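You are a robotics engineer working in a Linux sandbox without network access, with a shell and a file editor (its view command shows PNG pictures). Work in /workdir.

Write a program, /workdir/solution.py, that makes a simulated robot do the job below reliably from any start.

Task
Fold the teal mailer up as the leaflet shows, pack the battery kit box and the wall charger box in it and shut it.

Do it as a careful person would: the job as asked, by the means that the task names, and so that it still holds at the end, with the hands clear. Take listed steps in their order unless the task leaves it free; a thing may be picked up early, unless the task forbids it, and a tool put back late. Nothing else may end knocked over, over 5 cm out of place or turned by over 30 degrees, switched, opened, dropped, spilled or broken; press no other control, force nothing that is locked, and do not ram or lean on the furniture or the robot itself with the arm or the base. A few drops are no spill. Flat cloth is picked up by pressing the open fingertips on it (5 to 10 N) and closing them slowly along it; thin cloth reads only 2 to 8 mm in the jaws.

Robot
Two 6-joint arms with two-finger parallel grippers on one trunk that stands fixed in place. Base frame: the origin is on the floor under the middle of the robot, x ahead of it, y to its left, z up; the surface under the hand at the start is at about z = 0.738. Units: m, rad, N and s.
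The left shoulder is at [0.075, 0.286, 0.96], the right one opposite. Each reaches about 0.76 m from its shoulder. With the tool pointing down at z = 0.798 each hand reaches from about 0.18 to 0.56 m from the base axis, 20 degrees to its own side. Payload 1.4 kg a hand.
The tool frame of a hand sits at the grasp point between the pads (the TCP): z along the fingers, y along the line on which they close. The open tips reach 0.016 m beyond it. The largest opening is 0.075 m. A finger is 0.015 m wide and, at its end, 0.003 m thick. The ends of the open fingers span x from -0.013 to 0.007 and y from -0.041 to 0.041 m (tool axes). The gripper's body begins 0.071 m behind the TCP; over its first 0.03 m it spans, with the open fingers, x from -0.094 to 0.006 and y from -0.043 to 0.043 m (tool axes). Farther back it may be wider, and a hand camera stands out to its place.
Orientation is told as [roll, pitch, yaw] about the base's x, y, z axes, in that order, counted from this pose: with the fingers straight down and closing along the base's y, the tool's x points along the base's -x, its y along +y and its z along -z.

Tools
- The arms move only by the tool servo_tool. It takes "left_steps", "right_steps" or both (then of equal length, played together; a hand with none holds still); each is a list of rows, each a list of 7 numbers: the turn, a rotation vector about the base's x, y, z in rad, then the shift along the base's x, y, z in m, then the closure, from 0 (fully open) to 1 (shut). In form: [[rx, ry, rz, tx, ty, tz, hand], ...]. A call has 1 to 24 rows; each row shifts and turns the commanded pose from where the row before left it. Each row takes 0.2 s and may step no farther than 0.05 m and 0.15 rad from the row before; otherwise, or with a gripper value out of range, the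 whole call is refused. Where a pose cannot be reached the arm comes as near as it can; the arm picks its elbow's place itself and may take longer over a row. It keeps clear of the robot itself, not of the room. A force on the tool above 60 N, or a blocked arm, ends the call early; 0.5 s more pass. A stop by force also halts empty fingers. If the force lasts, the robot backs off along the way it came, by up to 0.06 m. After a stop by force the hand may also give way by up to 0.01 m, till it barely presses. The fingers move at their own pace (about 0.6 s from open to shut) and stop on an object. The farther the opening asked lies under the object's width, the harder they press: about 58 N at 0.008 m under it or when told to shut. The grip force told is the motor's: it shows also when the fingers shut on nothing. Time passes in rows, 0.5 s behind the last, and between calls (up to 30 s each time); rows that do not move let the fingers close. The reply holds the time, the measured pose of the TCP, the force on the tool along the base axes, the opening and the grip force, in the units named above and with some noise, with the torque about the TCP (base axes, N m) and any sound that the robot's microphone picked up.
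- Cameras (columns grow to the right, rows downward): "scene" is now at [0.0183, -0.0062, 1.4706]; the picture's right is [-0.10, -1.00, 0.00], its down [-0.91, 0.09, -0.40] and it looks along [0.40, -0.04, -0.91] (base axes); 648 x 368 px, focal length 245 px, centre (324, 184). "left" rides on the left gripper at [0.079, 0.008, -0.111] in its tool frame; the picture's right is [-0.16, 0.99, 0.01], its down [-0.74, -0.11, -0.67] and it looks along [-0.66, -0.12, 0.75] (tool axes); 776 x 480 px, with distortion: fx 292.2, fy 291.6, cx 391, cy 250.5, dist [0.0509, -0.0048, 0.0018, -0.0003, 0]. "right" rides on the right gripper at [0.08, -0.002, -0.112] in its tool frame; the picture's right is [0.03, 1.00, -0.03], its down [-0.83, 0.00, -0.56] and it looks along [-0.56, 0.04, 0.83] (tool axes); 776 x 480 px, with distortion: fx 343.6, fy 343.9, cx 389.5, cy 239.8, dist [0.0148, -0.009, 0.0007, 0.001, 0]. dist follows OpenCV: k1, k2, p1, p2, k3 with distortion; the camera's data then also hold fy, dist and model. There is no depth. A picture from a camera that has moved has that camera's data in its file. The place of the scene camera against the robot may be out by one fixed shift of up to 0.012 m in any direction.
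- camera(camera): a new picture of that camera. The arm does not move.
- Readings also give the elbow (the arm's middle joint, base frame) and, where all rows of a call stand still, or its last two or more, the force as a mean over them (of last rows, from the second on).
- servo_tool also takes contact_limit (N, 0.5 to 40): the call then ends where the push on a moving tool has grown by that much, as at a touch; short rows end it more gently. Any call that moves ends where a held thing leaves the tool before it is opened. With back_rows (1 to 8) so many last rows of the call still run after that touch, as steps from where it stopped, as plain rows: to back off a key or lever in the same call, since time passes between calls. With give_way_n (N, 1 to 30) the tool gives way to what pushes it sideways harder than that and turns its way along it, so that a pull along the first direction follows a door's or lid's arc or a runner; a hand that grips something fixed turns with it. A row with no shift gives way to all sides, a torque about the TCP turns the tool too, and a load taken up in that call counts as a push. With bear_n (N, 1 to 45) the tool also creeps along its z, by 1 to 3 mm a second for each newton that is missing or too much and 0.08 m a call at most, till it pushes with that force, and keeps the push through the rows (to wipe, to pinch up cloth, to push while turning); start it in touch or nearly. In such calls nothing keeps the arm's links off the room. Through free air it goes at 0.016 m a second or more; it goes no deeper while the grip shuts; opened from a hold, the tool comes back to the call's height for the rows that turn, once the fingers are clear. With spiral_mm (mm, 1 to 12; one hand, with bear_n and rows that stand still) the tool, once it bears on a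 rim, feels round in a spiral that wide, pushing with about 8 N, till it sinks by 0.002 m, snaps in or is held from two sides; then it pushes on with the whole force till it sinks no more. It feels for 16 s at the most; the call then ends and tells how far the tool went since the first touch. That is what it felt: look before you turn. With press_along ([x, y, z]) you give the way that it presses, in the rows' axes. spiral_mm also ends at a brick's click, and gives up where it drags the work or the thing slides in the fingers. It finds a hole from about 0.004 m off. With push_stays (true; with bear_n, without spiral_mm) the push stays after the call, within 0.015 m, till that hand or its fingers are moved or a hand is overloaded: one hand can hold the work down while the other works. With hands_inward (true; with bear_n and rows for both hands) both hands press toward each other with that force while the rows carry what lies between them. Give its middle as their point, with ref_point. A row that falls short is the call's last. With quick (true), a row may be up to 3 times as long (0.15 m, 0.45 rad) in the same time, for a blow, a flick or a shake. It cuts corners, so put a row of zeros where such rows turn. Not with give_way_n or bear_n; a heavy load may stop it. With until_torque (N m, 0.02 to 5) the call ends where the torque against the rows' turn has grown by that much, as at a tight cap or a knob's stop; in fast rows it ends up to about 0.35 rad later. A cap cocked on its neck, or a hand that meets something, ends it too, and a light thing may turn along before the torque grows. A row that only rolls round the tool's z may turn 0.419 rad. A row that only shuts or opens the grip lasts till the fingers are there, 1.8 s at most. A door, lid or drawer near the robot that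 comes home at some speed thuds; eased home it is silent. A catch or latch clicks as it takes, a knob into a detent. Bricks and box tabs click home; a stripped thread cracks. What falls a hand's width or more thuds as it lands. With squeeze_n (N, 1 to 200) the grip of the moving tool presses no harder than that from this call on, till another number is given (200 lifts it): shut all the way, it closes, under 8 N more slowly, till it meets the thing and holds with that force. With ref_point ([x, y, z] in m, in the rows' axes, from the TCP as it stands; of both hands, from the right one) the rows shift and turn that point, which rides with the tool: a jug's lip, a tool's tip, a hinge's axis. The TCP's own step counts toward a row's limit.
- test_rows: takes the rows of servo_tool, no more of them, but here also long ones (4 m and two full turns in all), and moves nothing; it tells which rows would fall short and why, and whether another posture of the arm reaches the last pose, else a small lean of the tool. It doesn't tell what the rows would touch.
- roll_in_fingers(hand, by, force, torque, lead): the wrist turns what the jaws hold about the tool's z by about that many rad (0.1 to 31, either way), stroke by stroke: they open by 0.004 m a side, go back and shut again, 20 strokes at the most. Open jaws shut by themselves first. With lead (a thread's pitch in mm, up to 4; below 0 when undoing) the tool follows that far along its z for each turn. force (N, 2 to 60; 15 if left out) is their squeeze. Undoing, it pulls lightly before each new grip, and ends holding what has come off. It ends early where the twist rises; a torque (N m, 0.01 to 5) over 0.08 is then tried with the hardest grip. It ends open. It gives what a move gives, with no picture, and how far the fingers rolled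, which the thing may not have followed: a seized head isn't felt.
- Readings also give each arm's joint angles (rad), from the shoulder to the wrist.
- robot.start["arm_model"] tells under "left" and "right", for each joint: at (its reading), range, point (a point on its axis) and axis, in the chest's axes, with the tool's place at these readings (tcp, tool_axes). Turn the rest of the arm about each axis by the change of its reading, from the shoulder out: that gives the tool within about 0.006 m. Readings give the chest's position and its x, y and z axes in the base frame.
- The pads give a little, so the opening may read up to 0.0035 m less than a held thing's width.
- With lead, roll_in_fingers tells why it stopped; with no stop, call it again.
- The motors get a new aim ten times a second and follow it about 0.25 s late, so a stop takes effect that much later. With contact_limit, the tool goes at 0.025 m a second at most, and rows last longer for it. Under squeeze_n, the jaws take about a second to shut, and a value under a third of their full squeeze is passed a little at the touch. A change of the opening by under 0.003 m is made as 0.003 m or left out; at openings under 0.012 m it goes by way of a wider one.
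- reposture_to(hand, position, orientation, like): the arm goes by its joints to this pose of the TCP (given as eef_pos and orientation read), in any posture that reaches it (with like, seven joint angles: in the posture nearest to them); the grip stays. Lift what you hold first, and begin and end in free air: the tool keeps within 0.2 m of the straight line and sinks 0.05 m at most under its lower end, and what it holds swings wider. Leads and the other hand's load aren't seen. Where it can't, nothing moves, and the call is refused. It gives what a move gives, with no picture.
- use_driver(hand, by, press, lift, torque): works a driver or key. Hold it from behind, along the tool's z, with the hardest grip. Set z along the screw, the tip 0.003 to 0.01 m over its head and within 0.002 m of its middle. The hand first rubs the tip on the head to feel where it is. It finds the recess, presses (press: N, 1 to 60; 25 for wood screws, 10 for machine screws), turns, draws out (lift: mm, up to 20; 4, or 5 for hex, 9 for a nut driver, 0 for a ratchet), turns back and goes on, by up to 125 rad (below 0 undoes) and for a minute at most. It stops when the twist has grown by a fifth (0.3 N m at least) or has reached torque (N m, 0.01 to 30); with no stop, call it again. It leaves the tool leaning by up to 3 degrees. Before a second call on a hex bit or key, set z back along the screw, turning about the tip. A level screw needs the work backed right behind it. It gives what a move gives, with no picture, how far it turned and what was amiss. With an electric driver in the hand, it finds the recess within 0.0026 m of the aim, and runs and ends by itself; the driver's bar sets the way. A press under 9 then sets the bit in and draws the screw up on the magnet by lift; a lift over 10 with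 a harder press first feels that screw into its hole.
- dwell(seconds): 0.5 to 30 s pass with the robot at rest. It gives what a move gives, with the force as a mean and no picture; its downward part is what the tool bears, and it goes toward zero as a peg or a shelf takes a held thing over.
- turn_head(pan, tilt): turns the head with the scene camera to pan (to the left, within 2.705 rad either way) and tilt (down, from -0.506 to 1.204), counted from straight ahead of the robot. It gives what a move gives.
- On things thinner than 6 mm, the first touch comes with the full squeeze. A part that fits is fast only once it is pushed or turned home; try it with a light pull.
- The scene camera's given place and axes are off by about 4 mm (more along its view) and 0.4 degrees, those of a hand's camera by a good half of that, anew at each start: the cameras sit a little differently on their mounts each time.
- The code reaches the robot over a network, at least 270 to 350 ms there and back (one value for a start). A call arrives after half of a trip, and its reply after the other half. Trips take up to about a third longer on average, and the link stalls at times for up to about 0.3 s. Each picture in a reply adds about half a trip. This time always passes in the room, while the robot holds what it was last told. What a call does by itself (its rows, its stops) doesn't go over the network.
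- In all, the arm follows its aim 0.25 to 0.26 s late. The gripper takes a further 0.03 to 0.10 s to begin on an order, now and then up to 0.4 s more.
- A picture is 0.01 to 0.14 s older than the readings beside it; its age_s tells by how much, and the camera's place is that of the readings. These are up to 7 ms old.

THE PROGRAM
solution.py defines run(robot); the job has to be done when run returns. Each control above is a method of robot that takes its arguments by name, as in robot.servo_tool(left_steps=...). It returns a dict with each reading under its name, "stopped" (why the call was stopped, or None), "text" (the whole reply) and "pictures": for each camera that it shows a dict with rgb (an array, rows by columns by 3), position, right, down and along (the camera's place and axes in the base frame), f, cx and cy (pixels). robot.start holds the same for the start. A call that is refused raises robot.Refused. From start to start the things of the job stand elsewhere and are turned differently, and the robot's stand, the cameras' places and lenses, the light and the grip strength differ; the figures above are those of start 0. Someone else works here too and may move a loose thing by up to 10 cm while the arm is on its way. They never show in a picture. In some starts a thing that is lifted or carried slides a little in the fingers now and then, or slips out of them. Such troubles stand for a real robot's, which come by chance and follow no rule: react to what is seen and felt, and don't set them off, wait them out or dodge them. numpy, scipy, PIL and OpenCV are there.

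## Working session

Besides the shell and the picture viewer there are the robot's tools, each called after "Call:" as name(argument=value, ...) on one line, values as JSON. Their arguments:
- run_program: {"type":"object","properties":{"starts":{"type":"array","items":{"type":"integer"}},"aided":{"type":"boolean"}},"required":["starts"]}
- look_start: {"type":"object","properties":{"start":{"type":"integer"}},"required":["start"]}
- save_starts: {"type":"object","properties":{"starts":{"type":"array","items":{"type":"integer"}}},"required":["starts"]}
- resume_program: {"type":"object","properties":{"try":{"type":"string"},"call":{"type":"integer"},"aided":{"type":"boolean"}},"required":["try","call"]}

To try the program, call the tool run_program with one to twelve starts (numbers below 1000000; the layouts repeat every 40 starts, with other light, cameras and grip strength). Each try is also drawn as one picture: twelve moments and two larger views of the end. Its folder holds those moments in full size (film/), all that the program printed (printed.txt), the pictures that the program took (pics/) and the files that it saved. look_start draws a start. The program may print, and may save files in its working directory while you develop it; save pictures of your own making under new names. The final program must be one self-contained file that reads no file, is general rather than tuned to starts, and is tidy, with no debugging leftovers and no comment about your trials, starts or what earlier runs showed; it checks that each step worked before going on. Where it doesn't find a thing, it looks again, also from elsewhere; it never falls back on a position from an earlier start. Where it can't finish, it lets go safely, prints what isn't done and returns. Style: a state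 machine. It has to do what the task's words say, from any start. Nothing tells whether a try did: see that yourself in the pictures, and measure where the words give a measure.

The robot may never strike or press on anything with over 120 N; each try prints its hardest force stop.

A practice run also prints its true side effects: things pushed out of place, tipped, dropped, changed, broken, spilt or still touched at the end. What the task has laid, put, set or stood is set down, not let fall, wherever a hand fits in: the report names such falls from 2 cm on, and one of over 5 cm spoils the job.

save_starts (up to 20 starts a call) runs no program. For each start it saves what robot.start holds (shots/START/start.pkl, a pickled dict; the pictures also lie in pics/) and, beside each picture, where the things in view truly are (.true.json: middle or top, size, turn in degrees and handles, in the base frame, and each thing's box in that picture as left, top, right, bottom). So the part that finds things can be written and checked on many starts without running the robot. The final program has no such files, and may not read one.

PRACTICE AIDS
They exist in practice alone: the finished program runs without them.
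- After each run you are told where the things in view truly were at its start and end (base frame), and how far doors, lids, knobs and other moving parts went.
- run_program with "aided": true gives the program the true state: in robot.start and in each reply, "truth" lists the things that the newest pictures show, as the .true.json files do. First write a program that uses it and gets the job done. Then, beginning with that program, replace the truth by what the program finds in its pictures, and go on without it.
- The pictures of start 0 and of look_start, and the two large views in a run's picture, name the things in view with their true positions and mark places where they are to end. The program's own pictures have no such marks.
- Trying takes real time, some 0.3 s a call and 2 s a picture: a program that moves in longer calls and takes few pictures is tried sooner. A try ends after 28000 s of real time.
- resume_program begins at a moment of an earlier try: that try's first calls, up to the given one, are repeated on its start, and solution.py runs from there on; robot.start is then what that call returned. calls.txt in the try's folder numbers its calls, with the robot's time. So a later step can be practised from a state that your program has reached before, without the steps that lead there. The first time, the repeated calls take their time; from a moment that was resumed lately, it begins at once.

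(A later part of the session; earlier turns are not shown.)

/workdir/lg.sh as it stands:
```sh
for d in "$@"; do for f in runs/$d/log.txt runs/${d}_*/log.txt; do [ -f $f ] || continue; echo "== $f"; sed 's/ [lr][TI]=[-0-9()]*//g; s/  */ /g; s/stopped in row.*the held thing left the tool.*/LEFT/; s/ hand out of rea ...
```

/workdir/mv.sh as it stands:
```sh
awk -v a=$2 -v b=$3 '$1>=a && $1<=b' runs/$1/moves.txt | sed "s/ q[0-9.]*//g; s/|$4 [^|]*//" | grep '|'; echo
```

Call:
run_program(starts=[82,83,84,85,86,87,88,89,99,102], aided=true)

```text
start 82: the program ran to its end; ended at 1453 s after 604 calls; force stops 0; side effects: none; picture: runs/162_start82/film.png
truly, at the start (base frame, m): teal mailer middle [0.398, 0.146, 0.751], turned -84.0 degrees; battery kit box middle [0.638, -0.102, 0.758], turned -115.0 degrees; teal mailer inside top [0.402, 0.147, 0.752], turned -84.0 degrees; wall charger box middle [0.327, -0.211, 0.763], turned 118.0 degrees; teal mailer front wall middle [0.298, 0.136, 0.751], turned to 0.0 degrees (shut 90.0, open 0.0); teal mailer right inner wall middle [0.42, -0.071, 0.751], turned to 0.0 degrees (shut 90.0, open 0.0); teal mailer right front ear middle [0.313, 0.002, 0.751], turned to -0.0 degrees (shut 90.0, open 0.0); teal mailer left front ear middle [0.285, 0.27, 0.751], turned to -0.0 degrees (shut 90.0, open 0.0); teal mailer right wall top middle [0.417, -0.034, 0.751], turned to 0.0 degrees (shut 90.0, open 0.0); teal mailer right outer wall middle [0.413, 0.004, 0.751], turned to 0.0 degrees (shut 90.0, open 0.0); teal mailer left outer wall middle [0.383, 0.288, 0.751], turned to 0.0 degrees (shut 90.0, open 0.0); teal mailer back wall middle [0.499, 0.157, 0.751], turned to -0.0 degrees (shut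 90.0, open 0.0); teal mailer left wall top middle [0.38, 0.326, 0.751], turned to 0.0 degrees (shut 90.0, open 0.0); teal mailer right back ear middle [0.511, 0.022, 0.751], turned to 0.0 degrees (shut 90.0, open 0.0); teal mailer left back ear middle [0.483, 0.291, 0.751], turned to 0.0 degrees (shut 90.0, open 0.0); teal mailer left inner wall middle [0.376, 0.363, 0.751], turned to 0.0 degrees (shut 90.0, open 0.0)
truly, at the end (base frame, m): yellow cloth middle [0.294, 0.633, 0.768], its own corners [[0.373, 0.662, 0.755], [0.336, 0.591, 0.752], [0.214, 0.595, 0.75], [0.233, 0.735, 0.752]], 29% lying open; lens ring middle [0.492, -0.475, 0.765], turned -92.0 degrees; lens ring middle [0.494, -0.43, 0.765], turned -92.0 degrees; camera module middle [0.496, -0.373, 0.768], turned -92.0 degrees; loudspeaker middle [0.541, -0.48, 0.767], turned -92.0 degrees; camera module middle [0.498, -0.328, 0.768], turned -92.0 degrees; sim reader middle [0.543, -0.43, 0.767], turned -92.0 degrees; vibration motor middle [0.544, -0.377, 0.767], turned -92.0 degrees; parts carrier middle [0.554, -0.409, 0.758], turned -92.0 degrees; white tray middle [0.541, 0.643, 0.762], turned -26.0 degrees; earpiece middle [0.546, -0.33, 0.767], turned -92.0 degrees; teal mailer left wall top middle [0.408, 0.168, 0.82], turned to 86.8 degrees (shut 90.0, open 0.0); teal mailer left outer wall middle [0.408, 0.171, 0.785], turned to 89.6 degrees (shut 90.0, open 0.0); charging coil middle [0.605, -0.497, 0.765], turned -92.0 degrees; teal mailer left inner wall middle [0.408, 0.165, 0.786], turned to 93.3 degrees (shut 90.0, open 0.0); teal mailer left lid wing middle [0.408, 0.16, 0.791], turned to 88.4 degrees (shut 90.0, open 0.0)
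truly, parts that move: teal mailer front wall turns from 90 (shut) to 0 (open) degrees: 0 at the start, 0 to 146.3 on the way, 89.3 at the end; teal mailer right inner wall turns from 90 (shut) to 0 (open) degrees: 0 at the start, -0.1 to 110.9 on the way, 86.4 at the end; teal mailer right front ear turns from 90 (shut) to 0 (open) degrees: -0 at the start, -20.7 to 158 on the way, 89.6 at the end; teal mailer left front ear turns from 90 (shut) to 0 (open) degrees: -0 at the start, -20.7 to 157.4 on the way, 89.6 at the end; teal mailer right wall top turns from 90 (shut) to 0 (open) degrees: 0 at the start, -0.4 to 99 on the way, 93 at the end; teal mailer right outer wall turns from 90 (shut) to 0 (open) degrees: 0 at the start, -1.5 to 90.4 on the way, 89.6 at the end; teal mailer left outer wall turns from 90 (shut) to 0 (open) degrees: 0 at the start, -3.6 to 93.7 on the way, 89.6 at the end; teal mailer back wall turns from 90 (shut) to 0 (open) degrees: -0 at the start, -0 to 146.8 on the way, 91 at the end

start 83: the program ran to its end; ended at 1534 s after 664 calls; force stops 0; side effects: none; picture: runs/162_start83/film.png
truly, at the start (base frame, m): teal mailer middle [0.421, 0.124, 0.732], turned -131.0 degrees; battery kit box middle [0.324, -0.155, 0.739], turned -22.0 degrees; teal mailer inside top [0.424, 0.122, 0.734], turned -131.0 degrees; wall charger box middle [0.501, -0.213, 0.743], turned -34.0 degrees; lens ring middle [0.338, -0.53, 0.746], turned -102.0 degrees; lens ring middle [0.348, -0.483, 0.746], turned -102.0 degrees; loudspeaker middle [0.388, -0.545, 0.747], turned -102.0 degrees; sim reader middle [0.4, -0.492, 0.747], turned -102.0 degrees; teal mailer front wall middle [0.346, 0.191, 0.732], turned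 to 0.0 degrees (shut 90.0, open 0.0); camera module middle [0.361, -0.423, 0.748], turned -102.0 degrees; vibration motor middle [0.412, -0.436, 0.747], turned -102.0 degrees; parts carrier middle [0.416, -0.473, 0.739], turned -102.0 degrees; charging coil middle [0.454, -0.575, 0.745], turned -102.0 degrees; teal mailer right front ear middle [0.257, 0.089, 0.732], turned to -0.0 degrees (shut 90.0, open 0.0); phone battery pack middle [0.47, -0.501, 0.748], turned -102.0 degrees; camera module middle [0.371, -0.376, 0.748], turned -102.0 degrees
truly, at the end (base frame, m): lens ring middle [0.338, -0.53, 0.746], turned -102.0 degrees; lens ring middle [0.348, -0.483, 0.746], turned -102.0 degrees; camera module middle [0.361, -0.423, 0.748], turned -102.0 degrees; loudspeaker middle [0.388, -0.545, 0.747], turned -102.0 degrees; sim reader middle [0.4, -0.492, 0.747], turned -102.0 degrees; vibration motor middle [0.412, -0.436, 0.747], turned -102.0 degrees; camera module middle [0.371, -0.376, 0.748], turned -102.0 degrees; parts carrier middle [0.416, -0.473, 0.739], turned -102.0 degrees; earpiece middle [0.422, -0.387, 0.747], turned -102.0 degrees; phone battery pack middle [0.47, -0.501, 0.748], turned -102.0 degrees; charging coil middle [0.454, -0.575, 0.745], turned -102.0 degrees; charging port board middle [0.483, -0.441, 0.747], turned -102.0 degrees; yellow cloth middle [0.495, 0.594, 0.749], its own corners [[0.58, 0.596, 0.737], [0.523, 0.54, 0.733], [0.408, 0.585, 0.732], [0.465, 0.713, 0.733]], 30% lying open; logic board middle [0.493, -0.392, 0.747], turned -102.0 degrees; teal mailer left wall top middle [0.417, 0.167, 0.801], turned to 90.5 degrees (shut 90.0, open 0.0); teal mailer left outer wall middle [0.417, 0.17, 0.767], turned to 89.6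 degrees (shut 90.0, open 0.0)
truly, parts that move: teal mailer front wall turns from 90 (shut) to 0 (open) degrees: 0 at the start, 0 to 143.8 on the way, 89.3 at the end; teal mailer right front ear turns from 90 (shut) to 0 (open) degrees: -0 at the start, -13.5 to 158.5 on the way, 89.6 at the end; teal mailer left front ear turns from 90 (shut) to 0 (open) degrees: -0 at the start, -13.5 to 157.4 on the way, 89.6 at the end; teal mailer left outer wall turns from 90 (shut) to 0 (open) degrees: 0 at the start, -2.1 to 92.9 on the way, 89.6 at the end; teal mailer back wall turns from 90 (shut) to 0 (open) degrees: -0 at the start, -0 to 143.5 on the way, 91 at the end; teal mailer left wall top turns from 90 (shut) to 0 (open) degrees: 0 at the start, -0.4 to 94 on the way, 90.5 at the end; teal mailer right outer wall turns from 90 (shut) to 0 (open) degrees: 0 at the start, -1.4 to 90.4 on the way, 89.6 at the end; teal mailer left inner wall turns from 90 (shut) to 0 (open) degrees: 0 at the start, 0 to 121.2 on the way, 89.8 at the end

start 84: the program ran to its end; ended at 1523 s after 650 calls; force stops 0; side effects: post charger broken; picture: runs/162_start84/film.png
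truly, at the start (base frame, m): teal mailer middle [0.393, 0.126, 0.741], turned -85.0 degrees; battery kit box middle [0.324, -0.21, 0.748], turned 74.0 degrees; teal mailer inside top [0.397, 0.127, 0.743], turned -85.0 degrees; wall charger box middle [0.576, -0.089, 0.752], turned 21.0 degrees; teal mailer front wall middle [0.293, 0.117, 0.741], turned to 0.0 degrees (shut 90.0, open 0.0); teal mailer left front ear middle [0.281, 0.251, 0.741], turned to -0.0 degrees (shut 90.0, open 0.0); teal mailer right front ear middle [0.306, -0.017, 0.741], turned to -0.0 degrees (shut 90.0, open 0.0); teal mailer left outer wall middle [0.38, 0.269, 0.741], turned to 0.0 degrees (shut 90.0, open 0.0); lens ring middle [0.469, -0.425, 0.755], turned -94.0 degrees; teal mailer left wall top middle [0.376, 0.306, 0.741], turned to 0.0 degrees (shut 90.0, open 0.0); teal mailer right outer wall middle [0.406, -0.016, 0.741], turned to 0.0 degrees (shut 90.0, open 0.0); teal mailer back wall middle [0.494, 0.136, 0.741], turned to -0.0 degrees (shut 90.0, open 0.0); lens ring middle [0.473, -0.374, 0.755], turned -94.0 degrees; teal mailer left inner wall middle [0.373, 0.343, 0.741], turned to 0.0 degrees (shut 90.0, open 0.0); teal mailer right wall top middle [0.41, -0.054, 0.741], turned to 0.0 degrees (shut 90.0, open 0.0); teal mailer left back ear middle [0.48, 0.27, 0.741], turned to 0.0 degrees (shut 90.0, open 0.0)
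truly, at the end (base frame, m): yellow cloth middle [0.33, 0.689, 0.758], its own corners [[0.411, 0.714, 0.746], [0.37, 0.645, 0.742], [0.249, 0.655, 0.741], [0.274, 0.794, 0.742]], 29% lying open; lens ring middle [0.469, -0.425, 0.755], turned -94.0 degrees; lens ring middle [0.473, -0.374, 0.755], turned -94.0 degrees; loudspeaker middle [0.521, -0.432, 0.757], turned -94.0 degrees; camera module middle [0.477, -0.311, 0.758], turned -94.0 degrees; sim reader middle [0.525, -0.376, 0.757], turned -94.0 degrees; vibration motor middle [0.529, -0.317, 0.757], turned -94.0 degrees; camera module middle [0.481, -0.26, 0.758], turned -94.0 degrees; parts carrier middle [0.539, -0.353, 0.748], turned -94.0 degrees; charging coil middle [0.59, -0.453, 0.755], turned -94.0 degrees; teal mailer left wall top middle [0.398, 0.172, 0.81], turned to 92.8 degrees (shut 90.0, open 0.0); teal mailer left outer wall middle [0.398, 0.176, 0.776], turned to 89.6 degrees (shut 90.0, open 0.0); phone battery pack middle [0.596, -0.374, 0.758], turned -94.0 degrees; teal mailer left inner wall middle [0.398, 0.169, 0.776], turned to 87.5 degrees (shut 90.0, open 0.0); teal mailer left lid wing middle [0.397, 0.165, 0.782], turned to 88.1 degrees (shut 90.0, open 0.0); earpiece middle [0.533, -0.264, 0.757], turned -94.0 degrees
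truly, parts that move: teal mailer front wall turns from 90 (shut) to 0 (open) degrees: 0 at the start, 0 to 145.4 on the way, 89.3 at the end; teal mailer left front ear turns from 90 (shut) to 0 (open) degrees: -0 at the start, -17.9 to 158.1 on the way, 89.6 at the end; teal mailer right front ear turns from 90 (shut) to 0 (open) degrees: -0 at the start, -18.8 to 158 on the way, 89.6 at the end; teal mailer left outer wall turns from 90 (shut) to 0 (open) degrees: 0 at the start, -4.5 to 90.5 on the way, 89.6 at the end; teal mailer left wall top turns from 90 (shut) to 0 (open) degrees: 0 at the start, -0.4 to 94.3 on the way, 92.8 at the end; teal mailer right outer wall turns from 90 (shut) to 0 (open) degrees: 0 at the start, -3 to 90.4 on the way, 89.6 at the end; teal mailer back wall turns from 90 (shut) to 0 (open) degrees: -0 at the start, -0 to 145.5 on the way, 91 at the end; teal mailer left inner wall turns from 90 (shut) to 0 (open) degrees: 0 at the start, 0 to 127.8 on the way, 87.5 at the end

start 85: the program ran to its end; ended at 1482 s after 622 calls; force stops 0; side effects: none; picture: runs/162_start85/film.png
truly, at the start (base frame, m): teal mailer middle [0.388, 0.237, 0.735], turned -88.0 degrees; battery kit box middle [0.305, -0.188, 0.743], turned 89.0 degrees; teal mailer inside top [0.392, 0.237, 0.736], turned -88.0 degrees; wall charger box middle [0.553, -0.145, 0.746], turned -173.0 degrees; lens ring middle [0.497, -0.469, 0.749], turned -83.0 degrees; lens ring middle [0.491, -0.418, 0.749], turned -83.0 degrees; camera module middle [0.483, -0.354, 0.751], turned -83.0 degrees; loudspeaker middle [0.546, -0.467, 0.751], turned -83.0 degrees; sim reader middle [0.539, -0.41, 0.751], turned -83.0 degrees;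 teal mailer front wall middle [0.287, 0.234, 0.735], turned to 0.0 degrees (shut 90.0, open 0.0); camera module middle [0.476, -0.303, 0.751], turned -83.0 degrees; vibration motor middle [0.531, -0.35, 0.751], turned -83.0 degrees; teal mailer right front ear middle [0.293, 0.099, 0.735], turned to -0.0 degrees (shut 90.0, open 0.0); parts carrier middle [0.547, -0.385, 0.742], turned -83.0 degrees; earpiece middle [0.525, -0.297, 0.751], turned -83.0 degrees; teal mailer right outer wall middle [0.393, 0.094, 0.735], turned to 0.0 degrees (shut 90.0, open 0.0)
truly, at the end (base frame, m): yellow cloth middle [0.357, 0.647, 0.752], its own corners [[0.439, 0.668, 0.74], [0.394, 0.601, 0.736], [0.274, 0.617, 0.734], [0.307, 0.755, 0.736]], 29% lying open; lens ring middle [0.497, -0.469, 0.749], turned -83.0 degrees; lens ring middle [0.491, -0.418, 0.749], turned -83.0 degrees; camera module middle [0.483, -0.354, 0.751], turned -83.0 degrees; loudspeaker middle [0.546, -0.467, 0.751], turned -83.0 degrees; camera module middle [0.476, -0.303, 0.751], turned -83.0 degrees; sim reader middle [0.539, -0.41, 0.751], turned -83.0 degrees; vibration motor middle [0.531, -0.35, 0.751], turned -83.0 degrees; parts carrier middle [0.547, -0.385, 0.742], turned -83.0 degrees; teal mailer left wall top middle [0.406, 0.17, 0.804], turned to 84.0 degrees (shut 90.0, open 0.0); earpiece middle [0.525, -0.297, 0.751], turned -83.0 degrees; teal mailer left outer wall middle [0.406, 0.173, 0.77], turned to 89.7 degrees (shut 90.0, open 0.0); teal mailer left inner wall middle [0.406, 0.167, 0.771], turned to 96.3 degrees (shut 90.0, open 0.0); teal mailer left lid wing middle [0.406, 0.163, 0.776], turned to 88.1 degrees (shut 90.0, open 0.0); charging coil middle [0.613, -0.475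, 0.749], turned -83.0 degrees; phone battery pack middle [0.603, -0.395, 0.752], turned -83.0 degrees
truly, parts that move: teal mailer front wall turns from 90 (shut) to 0 (open) degrees: 0 at the start, 0 to 146.2 on the way, 89.3 at the end; teal mailer right front ear turns from 90 (shut) to 0 (open) degrees: -0 at the start, -21.7 to 157.7 on the way, 89.6 at the end; teal mailer right outer wall turns from 90 (shut) to 0 (open) degrees: 0 at the start, -0.6 to 90.4 on the way, 89.7 at the end; teal mailer left inner wall turns from 90 (shut) to 0 (open) degrees: 0 at the start, 0 to 117.1 on the way, 96.3 at the end; teal mailer left front ear turns from 90 (shut) to 0 (open) degrees: -0 at the start, -21.7 to 157.9 on the way, 89.6 at the end; teal mailer left wall top turns from 90 (shut) to 0 (open) degrees: 0 at the start, -0.4 to 87.2 on the way, 84 at the end; teal mailer left outer wall turns from 90 (shut) to 0 (open) degrees: 0 at the start, -3.8 to 92.6 on the way, 89.7 at the end; teal mailer left back ear turns from 90 (shut) to 0 (open) degrees: 0 at the start, -24.9 to 150.7 on the way, 89.6 at the end

start 86: the program ran to its end; ended at 1363 s after 589 calls; force stops 0; side effects: none; picture: runs/162_start86/film.png
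truly, at the start (base frame, m): teal mailer middle [0.4, 0.192, 0.741], turned -95.0 degrees; battery kit box middle [0.56, -0.074, 0.749], turned 154.0 degrees; teal mailer inside top [0.404, 0.192, 0.743], turned -95.0 degrees; wall charger box middle [0.361, -0.144, 0.753], turned -142.0 degrees; teal mailer front wall middle [0.299, 0.201, 0.741], turned to 0.0 degrees (shut 90.0, open 0.0); teal mailer left front ear middle [0.311, 0.335, 0.741], turned to -0.0 degrees (shut 90.0, open 0.0); lens ring middle [0.413, -0.432, 0.755], turned -120.0 degrees; teal mailer left outer wall middle [0.412, 0.335, 0.741], turned to 0.0 degrees (shut 90.0, open 0.0); lens ring middle [0.436, -0.393, 0.755], turned -120.0 degrees; teal mailer right front ear middle [0.289, 0.066, 0.741], turned to -0.0 degrees (shut 90.0, open 0.0); loudspeaker middle [0.452, -0.46, 0.757], turned -120.0 degrees; teal mailer left wall top middle [0.415, 0.372, 0.741], turned to 0.0 degrees (shut 90.0, open 0.0); teal mailer back wall middle [0.5, 0.184, 0.741], turned to -0.0 degrees (shut 90.0, open 0.0); teal mailer right outer wall middle [0.388, 0.05, 0.741], turned to 0.0 degrees (shut 90.0, open 0.0); sim reader middle [0.479, -0.415, 0.757], turned -120.0 degrees; camera module middle [0.465, -0.343, 0.757], turned -120.0 degrees
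truly, at the end (base frame, m): lens ring middle [0.413, -0.432, 0.755], turned -120.0 degrees; loudspeaker middle [0.452, -0.46, 0.757], turned -120.0 degrees; lens ring middle [0.436, -0.393, 0.755], turned -120.0 degrees; sim reader middle [0.479, -0.415, 0.757], turned -120.0 degrees; charging coil middle [0.501, -0.506, 0.755], turned -120.0 degrees; yellow cloth middle [0.454, 0.657, 0.758], its own corners [[0.538, 0.667, 0.746], [0.486, 0.607, 0.742], [0.368, 0.638, 0.74], [0.418, 0.77, 0.742]], 29% lying open; camera module middle [0.465, -0.343, 0.757], turned -120.0 degrees; parts carrier middle [0.499, -0.403, 0.748], turned -120.0 degrees; vibration motor middle [0.506, -0.369, 0.757], turned -120.0 degrees; phone battery pack middle [0.537, -0.443, 0.758], turned -120.0 degrees; camera module middle [0.489, -0.303, 0.757], turned -120.0 degrees; earpiece middle [0.53, -0.328, 0.757], turned -120.0 degrees; charging port board middle [0.567, -0.393, 0.757], turned -120.0 degrees; teal mailer left wall top middle [0.415, 0.174, 0.81], turned to 90.8 degrees (shut 90.0, open 0.0); teal mailer left outer wall middle [0.415, 0.178, 0.776], turned to 89.6 degrees (shut 90.0, open 0.0); teal mailer left inner wall middle [0.415, 0.171, 0.776], turned to 89.5 degrees (shut 90.0, open 0.0)
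truly, parts that move: teal mailer front wall turns from 90 (shut) to 0 (open) degrees: 0 at the start, 0 to 145.8 on the way, 89.3 at the end; teal mailer left front ear turns from 90 (shut) to 0 (open) degrees: -0 at the start, -20.2 to 157.1 on the way, 89.6 at the end; teal mailer left outer wall turns from 90 (shut) to 0 (open) degrees: 0 at the start, -3.4 to 92.7 on the way, 89.6 at the end; teal mailer right front ear turns from 90 (shut) to 0 (open) degrees: -0 at the start, -20.2 to 158.1 on the way, 89.6 at the end; teal mailer left wall top turns from 90 (shut) to 0 (open) degrees: 0 at the start, -0.4 to 93.8 on the way, 90.8 at the end; teal mailer back wall turns from 90 (shut) to 0 (open) degrees: -0 at the start, -0 to 147 on the way, 91.1 at the end; teal mailer right outer wall turns from 90 (shut) to 0 (open) degrees: 0 at the start, -1.2 to 90.4 on the way, 89.6 at the end; teal mailer left inner wall turns from 90 (shut) to 0 (open) degrees: 0 at the start, 0 to 122.2 on the way, 89.5 at the end

start 87: the program ran to its end; ended at 1665 s after 738 calls; force stops 0; side effects: none; picture: runs/162_start87/film.png
truly, at the start (base frame, m): teal mailer middle [0.438, 0.148, 0.75], turned -71.0 degrees; battery kit box middle [0.616, -0.101, 0.757], turned 77.0 degrees; teal mailer inside top [0.442, 0.149, 0.751], turned -71.0 degrees; wall charger box middle [0.403, -0.141, 0.761], turned -179.0 degrees; teal mailer left front ear middle [0.3, 0.243, 0.75], turned to -0.0 degrees (shut 90.0, open 0.0); teal mailer front wall middle [0.343, 0.115, 0.75], turned to 0.0 degrees (shut 90.0, open 0.0); teal mailer left outer wall middle [0.392, 0.283, 0.75], turned to 0.0 degrees (shut 90.0, open 0.0); teal mailer left wall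 top middle [0.38, 0.319, 0.75], turned to 0.0 degrees (shut 90.0, open 0.0); teal mailer right front ear middle [0.387, -0.012, 0.75], turned to -0.0 degrees (shut 90.0, open 0.0); teal mailer left inner wall middle [0.368, 0.354, 0.75], turned to 0.0 degrees (shut 90.0, open 0.0); teal mailer left back ear middle [0.489, 0.308, 0.75], turned to 0.0 degrees (shut 90.0, open 0.0); teal mailer back wall middle [0.534, 0.181, 0.75], turned to -0.0 degrees (shut 90.0, open 0.0); camera module middle [0.485, -0.263, 0.765], turned -91.0 degrees; teal mailer right inner wall middle [0.509, -0.059, 0.75], turned to 0.0 degrees (shut 90.0, open 0.0); teal mailer right wall top middle [0.497, -0.023, 0.75], turned to 0.0 degrees (shut 90.0, open 0.0); teal mailer right outer wall middle [0.484, 0.012, 0.75], turned to 0.0 degrees (shut 90.0, open 0.0)
truly, at the end (base frame, m): lens ring middle [0.482, -0.429, 0.763], turned -91.0 degrees; yellow cloth middle [0.417, 0.679, 0.767], its own corners [[0.5, 0.699, 0.755], [0.454, 0.633, 0.751], [0.334, 0.651, 0.749], [0.369, 0.788, 0.751]], 29% lying open; lens ring middle [0.483, -0.378, 0.763], turned -91.0 degrees; loudspeaker middle [0.537, -0.434, 0.765], turned -91.0 degrees; camera module middle [0.484, -0.314, 0.765], turned -91.0 degrees; sim reader middle [0.538, -0.376, 0.765], turned -91.0 degrees; teal mailer left wall top middle [0.394, 0.162, 0.819], turned to 83.7 degrees (shut 90.0, open 0.0); camera module middle [0.485, -0.263, 0.765], turned -91.0 degrees; vibration motor middle [0.538, -0.317, 0.764], turned -91.0 degrees; parts carrier middle [0.551, -0.353, 0.756], turned -91.0 degrees; teal mailer left outer wall middle [0.394, 0.166, 0.785], turned to 89.7 degrees (shut 90.0, open 0.0); teal mailer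 left inner wall middle [0.395, 0.159, 0.786], turned to 96.6 degrees (shut 90.0, open 0.0); teal mailer left lid wing middle [0.395, 0.155, 0.791], turned to 88.2 degrees (shut 90.0, open 0.0); charging coil middle [0.61, -0.451, 0.762], turned -91.0 degrees; earpiece middle [0.539, -0.264, 0.765], turned -91.0 degrees; phone battery pack middle [0.611, -0.371, 0.765], turned -91.0 degrees
truly, parts that move: teal mailer left front ear turns from 90 (shut) to 0 (open) degrees: -0 at the start, -11.5 to 158 on the way, 89.6 at the end; teal mailer front wall turns from 90 (shut) to 0 (open) degrees: 0 at the start, 0 to 143 on the way, 89.3 at the end; teal mailer left outer wall turns from 90 (shut) to 0 (open) degrees: 0 at the start, -2.5 to 92.9 on the way, 89.7 at the end; teal mailer left wall top turns from 90 (shut) to 0 (open) degrees: 0 at the start, -0.4 to 86.6 on the way, 83.7 at the end; teal mailer right front ear turns from 90 (shut) to 0 (open) degrees: -0 at the start, -11.5 to 157.8 on the way, 89.6 at the end; teal mailer left inner wall turns from 90 (shut) to 0 (open) degrees: 0 at the start, 0 to 120.7 on the way, 96.6 at the end; teal mailer left back ear turns from 90 (shut) to 0 (open) degrees: 0 at the start, -10.9 to 150.2 on the way, 89.6 at the end; teal mailer back wall turns from 90 (shut) to 0 (open) degrees: -0 at the start, -0 to 142.7 on the way, 91 at the end

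start 88: the program ran to its end; ended at 1556 s after 652 calls; force stops 0; side effects: none; picture: runs/162_start88/film.png
truly, at the start (base frame, m): teal mailer middle [0.423, 0.217, 0.74], turned -103.0 degrees; battery kit box middle [0.3, -0.073, 0.749], turned 81.0 degrees; teal mailer inside top [0.427, 0.216, 0.742], turned -103.0 degrees; wall charger box middle [0.523, -0.101, 0.753], turned -1.0 degrees; teal mailer front wall middle [0.325, 0.239, 0.74], turned to 0.0 degrees (shut 90.0, open 0.0); lens ring middle [0.453, -0.441, 0.753], turned -100.0 degrees; lens ring middle [0.462, -0.391, 0.753], turned -100.0 degrees; loudspeaker middle [0.508, -0.455, 0.755], turned -100.0 degrees; teal mailer left front ear middle [0.356, 0.371, 0.74], turned to -0.0 degrees (shut 90.0, open 0.0); sim reader middle [0.517, -0.399, 0.755], turned -100.0 degrees; teal mailer right front ear middle [0.296, 0.107, 0.74], turned to -0.0 degrees (shut 90.0, open 0.0); camera module middle [0.473, -0.328, 0.755], turned -100.0 degrees; teal mailer left outer wall middle [0.455, 0.356, 0.74], turned to 0.0 degrees (shut 90.0, open 0.0); teal mailer right outer wall middle [0.392, 0.077, 0.74], turned to 0.0 degrees (shut 90.0, open 0.0); teal mailer back wall middle [0.522, 0.195, 0.74], turned to -0.0 degrees (shut 90.0, open 0.0); vibration motor middle [0.528, -0.34, 0.755], turned -100.0 degrees
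truly, at the end (base frame, m): lens ring middle [0.453, -0.441, 0.753], turned -100.0 degrees; lens ring middle [0.462, -0.391, 0.753], turned -100.0 degrees; loudspeaker middle [0.508, -0.455, 0.755], turned -100.0 degrees; camera module middle [0.473, -0.328, 0.755], turned -100.0 degrees; sim reader middle [0.517, -0.399, 0.755], turned -100.0 degrees; yellow cloth middle [0.501, 0.682, 0.757], its own corners [[0.585, 0.69, 0.745], [0.53, 0.632, 0.741], [0.414, 0.666, 0.74], [0.468, 0.797, 0.742]], 29% lying open; vibration motor middle [0.528, -0.34, 0.755], turned -100.0 degrees; parts carrier middle [0.534, -0.378, 0.747], turned -100.0 degrees; camera module middle [0.482, -0.278, 0.755], turned -100.0 degrees; teal mailer left wall top middle [0.412, 0.17, 0.81], turned to 86.2 degrees (shut 90.0, open 0.0); charging coil middle [0.579, -0.484, 0.753], turned -100.0 degrees; teal mailer left outer wall middle [0.411, 0.173, 0.775], turned to 89.6 degrees (shut 90.0, open 0.0); teal mailer left inner wall middle [0.412, 0.166, 0.776], turned to 93.2 degrees (shut 90.0, open 0.0); phone frame middle [0.336, -0.832, 0.751], turned -99.0 degrees; teal mailer left lid wing middle [0.412, 0.162, 0.781], turned to 89.1 degrees (shut 90.0, open 0.0); phone battery pack middle [0.592, -0.405, 0.755], turned -100.0 degrees
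truly, parts that move: teal mailer front wall turns from 90 (shut) to 0 (open) degrees: 0 at the start, 0 to 146 on the way, 89.2 at the end; teal mailer left front ear turns from 90 (shut) to 0 (open) degrees: -0 at the start, -19.1 to 157.8 on the way, 89.6 at the end; teal mailer right front ear turns from 90 (shut) to 0 (open) degrees: -0 at the start, -19.1 to 157.8 on the way, 89.6 at the end; teal mailer left outer wall turns from 90 (shut) to 0 (open) degrees: 0 at the start, -3.7 to 92.5 on the way, 89.6 at the end; teal mailer right outer wall turns from 90 (shut) to 0 (open) degrees: 0 at the start, -2 to 90.4 on the way, 89.6 at the end; teal mailer back wall turns from 90 (shut) to 0 (open) degrees: -0 at the start, -0 to 144.8 on the way, 91.1 at the end; teal mailer left inner wall turns from 90 (shut) to 0 (open) degrees: 0 at the start, 0 to 122.8 on the way, 93.2 at the end; teal mailer left wall top turns from 90 (shut) to 0 (open) degrees: 0 at the start, -0.3 to 91.2 on the way, 86.2 at the end

start 89: the program ran to its end; ended at 1576 s after 681 calls; force stops 0; side effects: none; picture: runs/162_start89/film.png
truly, at the start (base frame, m): teal mailer middle [0.447, 0.158, 0.743], turned -133.0 degrees; battery kit box middle [0.364, -0.176, 0.751], turned -142.0 degrees; teal mailer inside top [0.45, 0.156, 0.745], turned -133.0 degrees; wall charger box middle [0.612, -0.173, 0.755], turned 112.0 degrees; teal mailer right front ear middle [0.282, 0.129, 0.743], turned to -0.0 degrees (shut 90.0, open 0.0); teal mailer right outer wall middle [0.349, 0.054, 0.743], turned to 0.0 degrees (shut 90.0, open 0.0); teal mailer right wall top middle [0.323, 0.027, 0.743], turned to 0.0 degrees (shut 90.0, open 0.0); lens ring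 middle [0.426, -0.456, 0.756], turned -125.0 degrees; teal mailer front wall middle [0.374, 0.227, 0.743], turned to 0.0 degrees (shut 90.0, open 0.0); teal mailer right inner wall middle [0.297, 0.0, 0.743], turned to 0.0 degrees (shut 90.0, open 0.0); lens ring middle [0.452, -0.418, 0.756], turned -125.0 degrees; loudspeaker middle [0.464, -0.488, 0.758], turned -125.0 degrees; teal mailer right back ear middle [0.427, -0.008, 0.743], turned to 0.0 degrees (shut 90.0, open 0.0); sim reader middle [0.494, -0.445, 0.758], turned -125.0 degrees; camera module middle [0.486, -0.371, 0.758], turned -125.0 degrees; teal mailer back wall middle [0.521, 0.089, 0.743], turned to -0.0 degrees (shut 90.0, open 0.0)
truly, at the end (base frame, m): lens ring middle [0.426, -0.456, 0.756], turned -125.0 degrees; loudspeaker middle [0.464, -0.488, 0.758], turned -125.0 degrees; lens ring middle [0.452, -0.418, 0.756], turned -125.0 degrees; sim reader middle [0.494, -0.445, 0.758], turned -125.0 degrees; charging coil middle [0.511, -0.538, 0.756], turned -125.0 degrees; camera module middle [0.486, -0.371, 0.758], turned -125.0 degrees; yellow cloth middle [0.492, 0.638, 0.76], its own corners [[0.577, 0.646, 0.748], [0.522, 0.587, 0.744], [0.406, 0.621, 0.743], [0.46, 0.753, 0.744]], 29% lying open; parts carrier middle [0.516, -0.435, 0.749], turned -125.0 degrees; vibration motor middle [0.525, -0.401, 0.758], turned -125.0 degrees; phone battery pack middle [0.552, -0.479, 0.759], turned -125.0 degrees; camera module middle [0.512, -0.333, 0.758], turned -125.0 degrees; teal mailer left wall top middle [0.386, 0.178, 0.812], turned to 86.8 degrees (shut 90.0, open 0.0); earpiece middle [0.553, -0.362, 0.758], turned -125.0 degrees; teal mailer left outer wall middle [0.386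, 0.181, 0.778], turned to 89.6 degrees (shut 90.0, open 0.0); charging port board middle [0.586, -0.431, 0.758], turned -125.0 degrees; teal mailer left inner wall middle [0.386, 0.174, 0.779], turned to 92.6 degrees (shut 90.0, open 0.0)
truly, parts that move: teal mailer right front ear turns from 90 (shut) to 0 (open) degrees: -0 at the start, -9.6 to 157.6 on the way, 89.6 at the end; teal mailer right outer wall turns from 90 (shut) to 0 (open) degrees: 0 at the start, -1 to 90.4 on the way, 89.6 at the end; teal mailer right wall top turns from 90 (shut) to 0 (open) degrees: 0 at the start, -0.3 to 98.1 on the way, 92.9 at the end; teal mailer front wall turns from 90 (shut) to 0 (open) degrees: 0 at the start, 0 to 142.2 on the way, 89.4 at the end; teal mailer right inner wall turns from 90 (shut) to 0 (open) degrees: 0 at the start, 0 to 109.8 on the way, 86.5 at the end; teal mailer right back ear turns from 90 (shut) to 0 (open) degrees: 0 at the start, -11.1 to 149.2 on the way, 89.6 at the end; teal mailer back wall turns from 90 (shut) to 0 (open) degrees: -0 at the start, -0 to 142 on the way, 90.9 at the end; teal mailer left front ear turns from 90 (shut) to 0 (open) degrees: -0 at the start, -9.6 to 157.2 on the way, 89.6 at the end

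start 99: the program ran to its end; ended at 1339 s after 619 calls; force stops 0; side effects: none; picture: runs/162_start99/film.png
truly, at the start (base frame, m): teal mailer middle [0.287, 0.159, 0.75], turned -110.0 degrees; battery kit box middle [0.519, -0.09, 0.758], turned -6.0 degrees; teal mailer inside top [0.29, 0.158, 0.752], turned -110.0 degrees; wall charger box middle [0.439, -0.169, 0.763], turned 2.0 degrees; lens ring middle [0.363, -0.462, 0.764], turned -115.0 degrees; lens ring middle [0.382, -0.422, 0.764], turned -115.0 degrees; teal mailer back wall middle [0.381, 0.124, 0.75], turned to 0.0 degrees (shut 90.0, open 0.0); teal mailer left back ear middle [0.427, 0.251, 0.75], turned to 0.0 degrees (shut 90.0, open 0.0); camera module middle [0.405, -0.372, 0.766], turned -115.0 degrees; teal mailer left outer wall middle [0.337, 0.293, 0.75], turned to 0.0 degrees (shut 90.0, open 0.0); loudspeaker middle [0.41, -0.488, 0.765], turned -115.0 degrees; sim reader middle [0.432, -0.443, 0.765], turned -115.0 degrees; teal mailer left wall top middle [0.35, 0.329, 0.75], turned to 0.0 degrees (shut 90.0, open 0.0); camera module middle [0.424, -0.331, 0.766], turned -115.0 degrees; vibration motor middle [0.453, -0.396, 0.766], turned -115.0 degrees; teal mailer front wall middle [0.192, 0.194, 0.751], turned to 0.0 degrees (shut 90.0, open 0.0)
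truly, at the end (base frame, m): teal mailer middle [0.42, 0.072, 0.75], turned -90.0 degrees; battery kit box middle [0.263, -0.452, 0.758], turned 60.0 degrees; teal mailer inside top [0.424, 0.072, 0.752], turned -90.0 degrees; wall charger box middle [0.301, -0.334, 0.764], turned -59.0 degrees; lens ring middle [0.363, -0.462, 0.764], turned -115.0 degrees; lens ring middle [0.382, -0.422, 0.764], turned -115.0 degrees; yellow cloth middle [0.33, 0.622, 0.767], its own corners [[0.413, 0.639, 0.755], [0.365, 0.575, 0.751], [0.245, 0.597, 0.75], [0.285, 0.733, 0.752]], 29% lying open; loudspeaker middle [0.41, -0.488, 0.765], turned -115.0 degrees; sim reader middle [0.432, -0.443, 0.765], turned -115.0 degrees; camera module middle [0.405, -0.372, 0.766], turned -115.0 degrees; vibration motor middle [0.453, -0.396, 0.766], turned -115.0 degrees; parts carrier middle [0.451, -0.43, 0.757], turned -115.0 degrees; charging coil middle [0.47, -0.532, 0.763], turned -115.0 degrees; camera module middle [0.424, -0.331, 0.766], turned -115.0 degrees; phone battery pack middle [0.5, -0.469, 0.766], turned -115.0 degrees; earpiece middle [0.473, -0.354, 0.766], turned -115.0 degrees
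truly, parts that move: teal mailer back wall turns from 90 (shut) to 0 (open) degrees: 0 at the start, 0 to 141.4 on the way, 75.1 at the end; teal mailer left back ear turns from 90 (shut) to 0 (open) degrees: 0 at the start, -6.8 to 1.4 on the way, -0.7 at the end; teal mailer left outer wall turns from 90 (shut) to 0 (open) degrees: 0 at the start, 0 to 2.2 on the way, 0 at the end; teal mailer left wall top turns from 90 (shut) to 0 (open) degrees: 0 at the start, -0.4 to 0.8 on the way, -0.2 at the end; teal mailer front wall turns from 90 (shut) to 0 (open) degrees: 0 at the start, 0 to 101.7 on the way, 54 at the end; teal mailer left inner wall turns from 90 (shut) to 0 (open) degrees: 0 at the start, 0 to 0.8 on the way, 0.3 at the end; teal mailer left front ear turns from 90 (shut) to 0 (open) degrees: -0 at the start, -0 to -0 on the way, -0 at the end; teal mailer left lid wing turns from 90 (shut) to 0 (open) degrees: 0 at the start, 0 to 0.1 on the way, 0.1 at the end

start 102: the program ran to its end; ended at 1635 s after 711 calls; force stops 0; side effects: none; picture: runs/162_start102/film.png
truly, at the start (base frame, m): teal mailer middle [0.297, 0.146, 0.734], turned -73.0 degrees; battery kit box middle [0.577, -0.004, 0.741], turned -49.0 degrees; teal mailer inside top [0.301, 0.148, 0.735], turned -73.0 degrees; wall charger box middle [0.449, -0.093, 0.745], turned 87.0 degrees; lens ring middle [0.466, -0.38, 0.748], turned -81.0 degrees; teal mailer back wall middle [0.394, 0.176, 0.734], turned to 0.0 degrees (shut 90.0, open 0.0); lens ring middle [0.458, -0.332, 0.748], turned -81.0 degrees; teal mailer left back ear middle [0.353, 0.304, 0.734], turned to 0.0 degrees (shut 90.0, open 0.0); loudspeaker middle [0.515, -0.377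, 0.75], turned -81.0 degrees; teal mailer left outer wall middle [0.256, 0.283, 0.734], turned to 0.0 degrees (shut 90.0, open 0.0); teal mailer left wall top middle [0.245, 0.32, 0.734], turned to 0.0 degrees (shut 90.0, open 0.0); sim reader middle [0.507, -0.323, 0.75], turned -81.0 degrees; teal mailer lid middle [0.489, 0.204, 0.734], turned to 0.0 degrees (shut 90.0, open 0.0); camera module middle [0.449, -0.273, 0.75], turned -81.0 degrees; teal mailer left lid wing middle [0.454, 0.322, 0.734], turned to 0.0 degrees (shut 90.0, open 0.0); teal mailer front wall middle [0.2, 0.117, 0.734], turned to 0.0 degrees (shut 90.0, open 0.0)
truly, at the end (base frame, m): yellow cloth middle [0.241, 0.699, 0.751], its own corners [[0.319, 0.732, 0.738], [0.284, 0.66, 0.735], [0.163, 0.659, 0.733], [0.177, 0.8, 0.735]], 29% lying open; lens ring middle [0.466, -0.38, 0.748], turned -81.0 degrees; lens ring middle [0.458, -0.332, 0.748], turned -81.0 degrees; loudspeaker middle [0.515, -0.377, 0.75], turned -81.0 degrees; camera module middle [0.449, -0.273, 0.75], turned -81.0 degrees; sim reader middle [0.507, -0.323, 0.75], turned -81.0 degrees; camera module middle [0.442, -0.226, 0.75], turned -81.0 degrees; vibration motor middle [0.498, -0.268, 0.75], turned -81.0 degrees; parts carrier middle [0.515, -0.3, 0.74], turned -81.0 degrees; charging coil middle [0.583, -0.382, 0.748], turned -81.0 degrees; earpiece middle [0.491, -0.218, 0.75], turned -81.0 degrees; phone battery pack middle [0.571, -0.307, 0.75], turned -81.0 degrees; phone frame middle [0.535, -0.758, 0.745], turned -107.0 degrees; frame rest middle [0.535, -0.758, 0.738], turned -107.0 degrees
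truly, parts that move: teal mailer back wall turns from 90 (shut) to 0 (open) degrees: 0 at the start, 0 to 142.2 on the way, 91.1 at the end; teal mailer left back ear turns from 90 (shut) to 0 (open) degrees: 0 at the start, -10.8 to 147.5 on the way, 89.6 at the end; teal mailer left outer wall turns from 90 (shut) to 0 (open) degrees: 0 at the start, -2.7 to 92.9 on the way, 89.8 at the end; teal mailer left wall top turns from 90 (shut) to 0 (open) degrees: 0 at the start, -0.4 to 83.1 on the way, 78.1 at the end; teal mailer lid turns from 90 (shut) to 0 (open) degrees: 0 at the start, -7.9 to 91.1 on the way, 91 at the end; teal mailer left lid wing turns from 90 (shut) to 0 (open) degrees: 0 at the start, -0.3 to 107.2 on the way, 88.2 at the end; teal mailer front wall turns from 90 (shut) to 0 (open) degrees: 0 at the start, 0 to 143.1 on the way, 89.3 at the end; teal mailer left inner wall turns from 90 (shut) to 0 (open) degrees: 0 at the start, 0 to 120.5 on the way, 102.1 at the end
```

```bash
cd /workdir; python3 sx.py 162
```

```text
start102 drag.l 151:lf.l rf.l drag.l rb.r drag.r cb.r cb.r cf.r drag.l cbe.l tfe.l cbe.r tfe.r ls.l ls.r sb.l 419:FS.l *cc drag.l ll.r ls.r 494:FS.r *cc drag.l tw.l tw.r 625:tf.l(R14@14,M8@2,B11@3) 643:lw.l !![shut: fingers have caught something] TUCK.r press_lid.l ?flap=105(89) END done 711 real 1979 cpu 157 | 0.80 lid=94 flap=105(89) rW=77(89)
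start82 drag.l drag.l 157:lf.r rf.r drag.r rb.r cb.r cf.l cbe.l tfe.l cbe.r tfe.r ls.l ls.r sb.r 375:FS.l *cc drag.l 429:FS.r(O10@2,B7@24) *cc tw.l tw.r tf.r 556:lw.l TUCK.r ?flap=105(89) END done 604 real 1763 cpu 153 | 0.80 lid=93 flap=105(89)
start83 !![clear: wall charger box has been moved] drag.l !![place: (right hand): arm was blocked ] drag.l 152:lf.r rf.r drag.r rb.r cb.r cb.r cf.l cbe.l tfe.l cbe.r tfe.r ls.l ls.r sb.l 386:FS.l *cc ll.r 423:FS.r *cc drag.l tw.l tw.r tf.r 617:lw.l TUCK.r ?flap=105(89) END done 664 real 1902 cpu 161 | 0.78 lid=93 flap=105(89)
start84 drag.l 111:lf.l drag.l lift_ear.r drag.l 178:lf.r rf.r drag.r rb.r cb.r cb.r cf.r cbe.l tfe.l cbe.r tfe.r ls.l ls.r sb.r 418:FS.l *cc ll.r 458:FS.r *cc drag.l *crack tw.l tw.r tf.r 603:lw.l TUCK.r END done 650 real 1897 cpu 156 | 0.81 lid=93 flap=90
start85 drag.l 102:lf.r drag.l drag.l rf.r drag.r rb.r cb.r cb.r cf.r cbe.l tfe.l cbe.r tfe.r ls.l ls.r ls.r sb.r 391:FS.l *cc ll.r 427:FS.r *cc drag.l tw.l tw.r 555:tf.l(R10@14) 573:lw.l TUCK.r ?flap=105(89) END done 622 real 1794 cpu 168 | 0.75 lid=93 flap=105(89)
start86 drag.l 114:lf.l drag.l drag.l rf.l rb.r cb.r cb.r cf.r cbe.l tfe.l cbe.r tfe.r ls.l ls.r sb.r 368:FS.l *cc 399:FS.r *cc drag.l tw.l tw.r tf.r 542:lw.l TUCK.r ?flap=105(89) END done 589 real 1702 cpu 162 | 0.80 lid=93 flap=105(89)
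start87 dc.r dc.r !![clear: mailer has been moved] drag.l drag.l 189:lf.r drag.l drag.l rf.r drag.r rb.r cb.r cf.l cb.r cf.l drag.l cbe.l tfe.l cbe.r tfe.r ls.l ls.r sb.r 486:FS.l *cc ll.r 527:FS.r *cc tw.l drag.r tw.r tf.r 682:lw.l TUCK.r press_lid.r ?flap=105(89) END done 738 real 1997 cpu 155 | 0.78 lid=93 flap=105(89)
start88 drag.l 147:lf.l rf.r drag.l rb.l cb.l cb.r cf.l cbe.l cbe.l tfe.l drag.l cbe.r tfe.r ls.l ls.r sb.r OOR 408:FS.l *cc ll.r ls.r 461:FS.r *cc drag.l tw.l tw.r tf.r 605:lw.l TUCK.l ?flap=105(89) END done 652 real 1888 cpu 164 | 0.79 lid=92 flap=105(89)
start89 !![clear: fingers have missed battery kit box] dc.r dc.r drag.l drag.l 173:lf.r rf.r rb.r drag.r cb.r cb.r cf.l cbe.l tfe.l cbe.r cbe.r tfe.r ls.l ls.r sb.r 431:FS.l *cc drag.l ll.r 491:FS.r *cc drag.l shift_carton.r tw.l tw.r tf.r 635:lw.l TUCK.r ?flap=105(89) END done 681 real 1939 cpu 156 | 0.80 @387,78/-1.3 lid=93 flap=105(89)
start99 86:drag.l(R16@13) !![place: there is no room for a motion] 98:drag.l(R18@13,D11@3) !![place: there is no room for a motion] ?rFE=-55(0) 109:drag.l(R15@13) 163:lf.r OOR !![walls: finger has slipped off card] drag.l lift_ear.r drag.l lift_ear.r drag.l 278:lf.r rf.r hold_base.r drag.l drag.l rb.r drag.r cb.r cb.r cb.r cf.l drag.l cf.l drag.l cf.l drag.l cf.l drag.l cf.l drag.l cf.l drag.l Not done: crease front did not work, so the mailer is not fo END done 619 real 1529 cpu 168 | 0.94 @432,68/-0.6
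```

```bash
cd /workdir && grep -B4 -A4 crack runs/162_start84/log.txt | cut -c1-150; N=$(grep crack runs/162_start84/log.txt | sed 's/.*\[\([0-9]*\)\].*/\1/'); sh mv.sh 162_start84 $((N-14)) $((N+6)) x | cut -c1-100; sed -n "$((N-6)),$((N+2))p" runs/162_start84/calls.txt | paste - - -; sed -n '/def open_to/,/^$/p' src/e_rig.py; sh lg.sh 162_start99 | tail -22 | cut -c1-150
```

```text
   [472] heard: click, click
 484 saw 0.73   rO=90 rT=85(94) rI=95(85) 1s
484 PLAN drag l[-30,42,25]  0s
 499 saw 0.70 @426,69/-3.5  0s
   [537] heard: crack
553 PLAN twist_wing l[3,222,50,20] r[-30,42,25]  0s
 570 saw 0.72   lW=56 1s
570 PLAN twist_wing r[3,222,50,20] l[-31,40,35]  2s
 586 saw 0.73   rW=54 0s
524 |r 3,34,12 e0.9,1.5,3.5 F-0,1,1 p0,0,0 w50.5
526 |r 7,36,105 e4.0,2.9,5.5 F-0,-0,-2 p0,0,0 w60.8
535 |r -17,-452,39 e-0.4,-0.2,-0.1 F1,1,1 p0,0,0 w74.9
536 |r -18,-452,7 e-0.8,-0.4,-0.1 F0,1,1 p0,0,0 w74.9
538 |r -18,-452,56 e-0.8,-0.8,-0.8 F0,0,-3 p0,0,0 w35.3

531 1239.8 s servo_tool	532 1243.7 s servo_tool	533 1247.3 s servo_tool
534 1247.7 s camera	535 1249.3 s servo_tool	536 1250.7 s servo_tool
537 1254.4 s servo_tool	538 1256.8 s servo_tool	539 1260.5 s servo_tool
    def open_to(self, hand, opening, **options):
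        if opening != self.arms[hand].opening:
            self.arms[hand].opening = opening
            self.play({hand: [(self.arms[hand].aim, opening)]}, **options)

338 PLAN drag l[50,4,74]
 [344] LEFT > 0.90 @381,101/0.5
355 PLAN raise_back r[203,135,3,19,66,182,121,20,1,69] l[5,0,60,25,-22] > 0.95 @385,100/1.7 B=44
367 PLAN drag r[48,9,72]
 [372] LEFT > 0.89 @434,74/0.4
384 PLAN crease_back r[187,117,24,29,68,9,2,71,134,83,-12,-14,45]M3@2 l[0,200,86,35] 14s > 0.94 B=81 lid=9
404 PLAN crease_back r[186,121,14,17,67,18,9,69,134,82,-6,-7,27] l[0,200,91,35] > 0.93 @438,78/0.4 B=58 rW=39
418 PLAN crease_back r[186,120,12,18,66,18,12,62,134,82,-9,-9,29] l[0,201,87,36] > 0.94 B=84 rW=44
437 PLAN crease_front l[-35,90,20,-23,-20] r[0,200,85,35] > 0.94 @476,71/-9.5 F=47
454 PLAN drag l[45,15,62] > 0.94 @438,71/0.3
468 PLAN crease_front l[-35,90,20,-23,-20] r[0,200,85,35] > 0.94 @473,65/-8.3 F=49
485 PLAN drag l[45,15,62] > 0.95 @434,69/-0.9
498 PLAN crease_front l[-35,90,20,-23,-20] r[0,200,85,35] > 0.94 @474,60/-10.2 F=50
514 PLAN drag l[45,15,62] > 0.94 @431,69/-0.2
527 PLAN crease_front l[-35,90,20,-23,-20] r[0,200,85,35] > 0.94 @463,63/-8.1 F=52
543 PLAN drag l[45,15,62] > 0.94 @431,69/-0.7
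556 PLAN crease_front l[-35,90,20,-23,-20] r[0,200,85,35] > 0.94 @465,61/-9.1 F=54
572 PLAN drag l[45,15,62] > 0.94 @429,69/-0.6
585 PLAN crease_front l[-35,90,20,-23,-20] r[0,200,85,35] > 0.93 @460,63/-8.0 F=55
601 PLAN drag l[45,15,62] > 0.94 @432,68/-0.6
Not done: crease front did not work, so the mailer is not folded, packed and shut.
END done 619 real 1529 cpu 168
```

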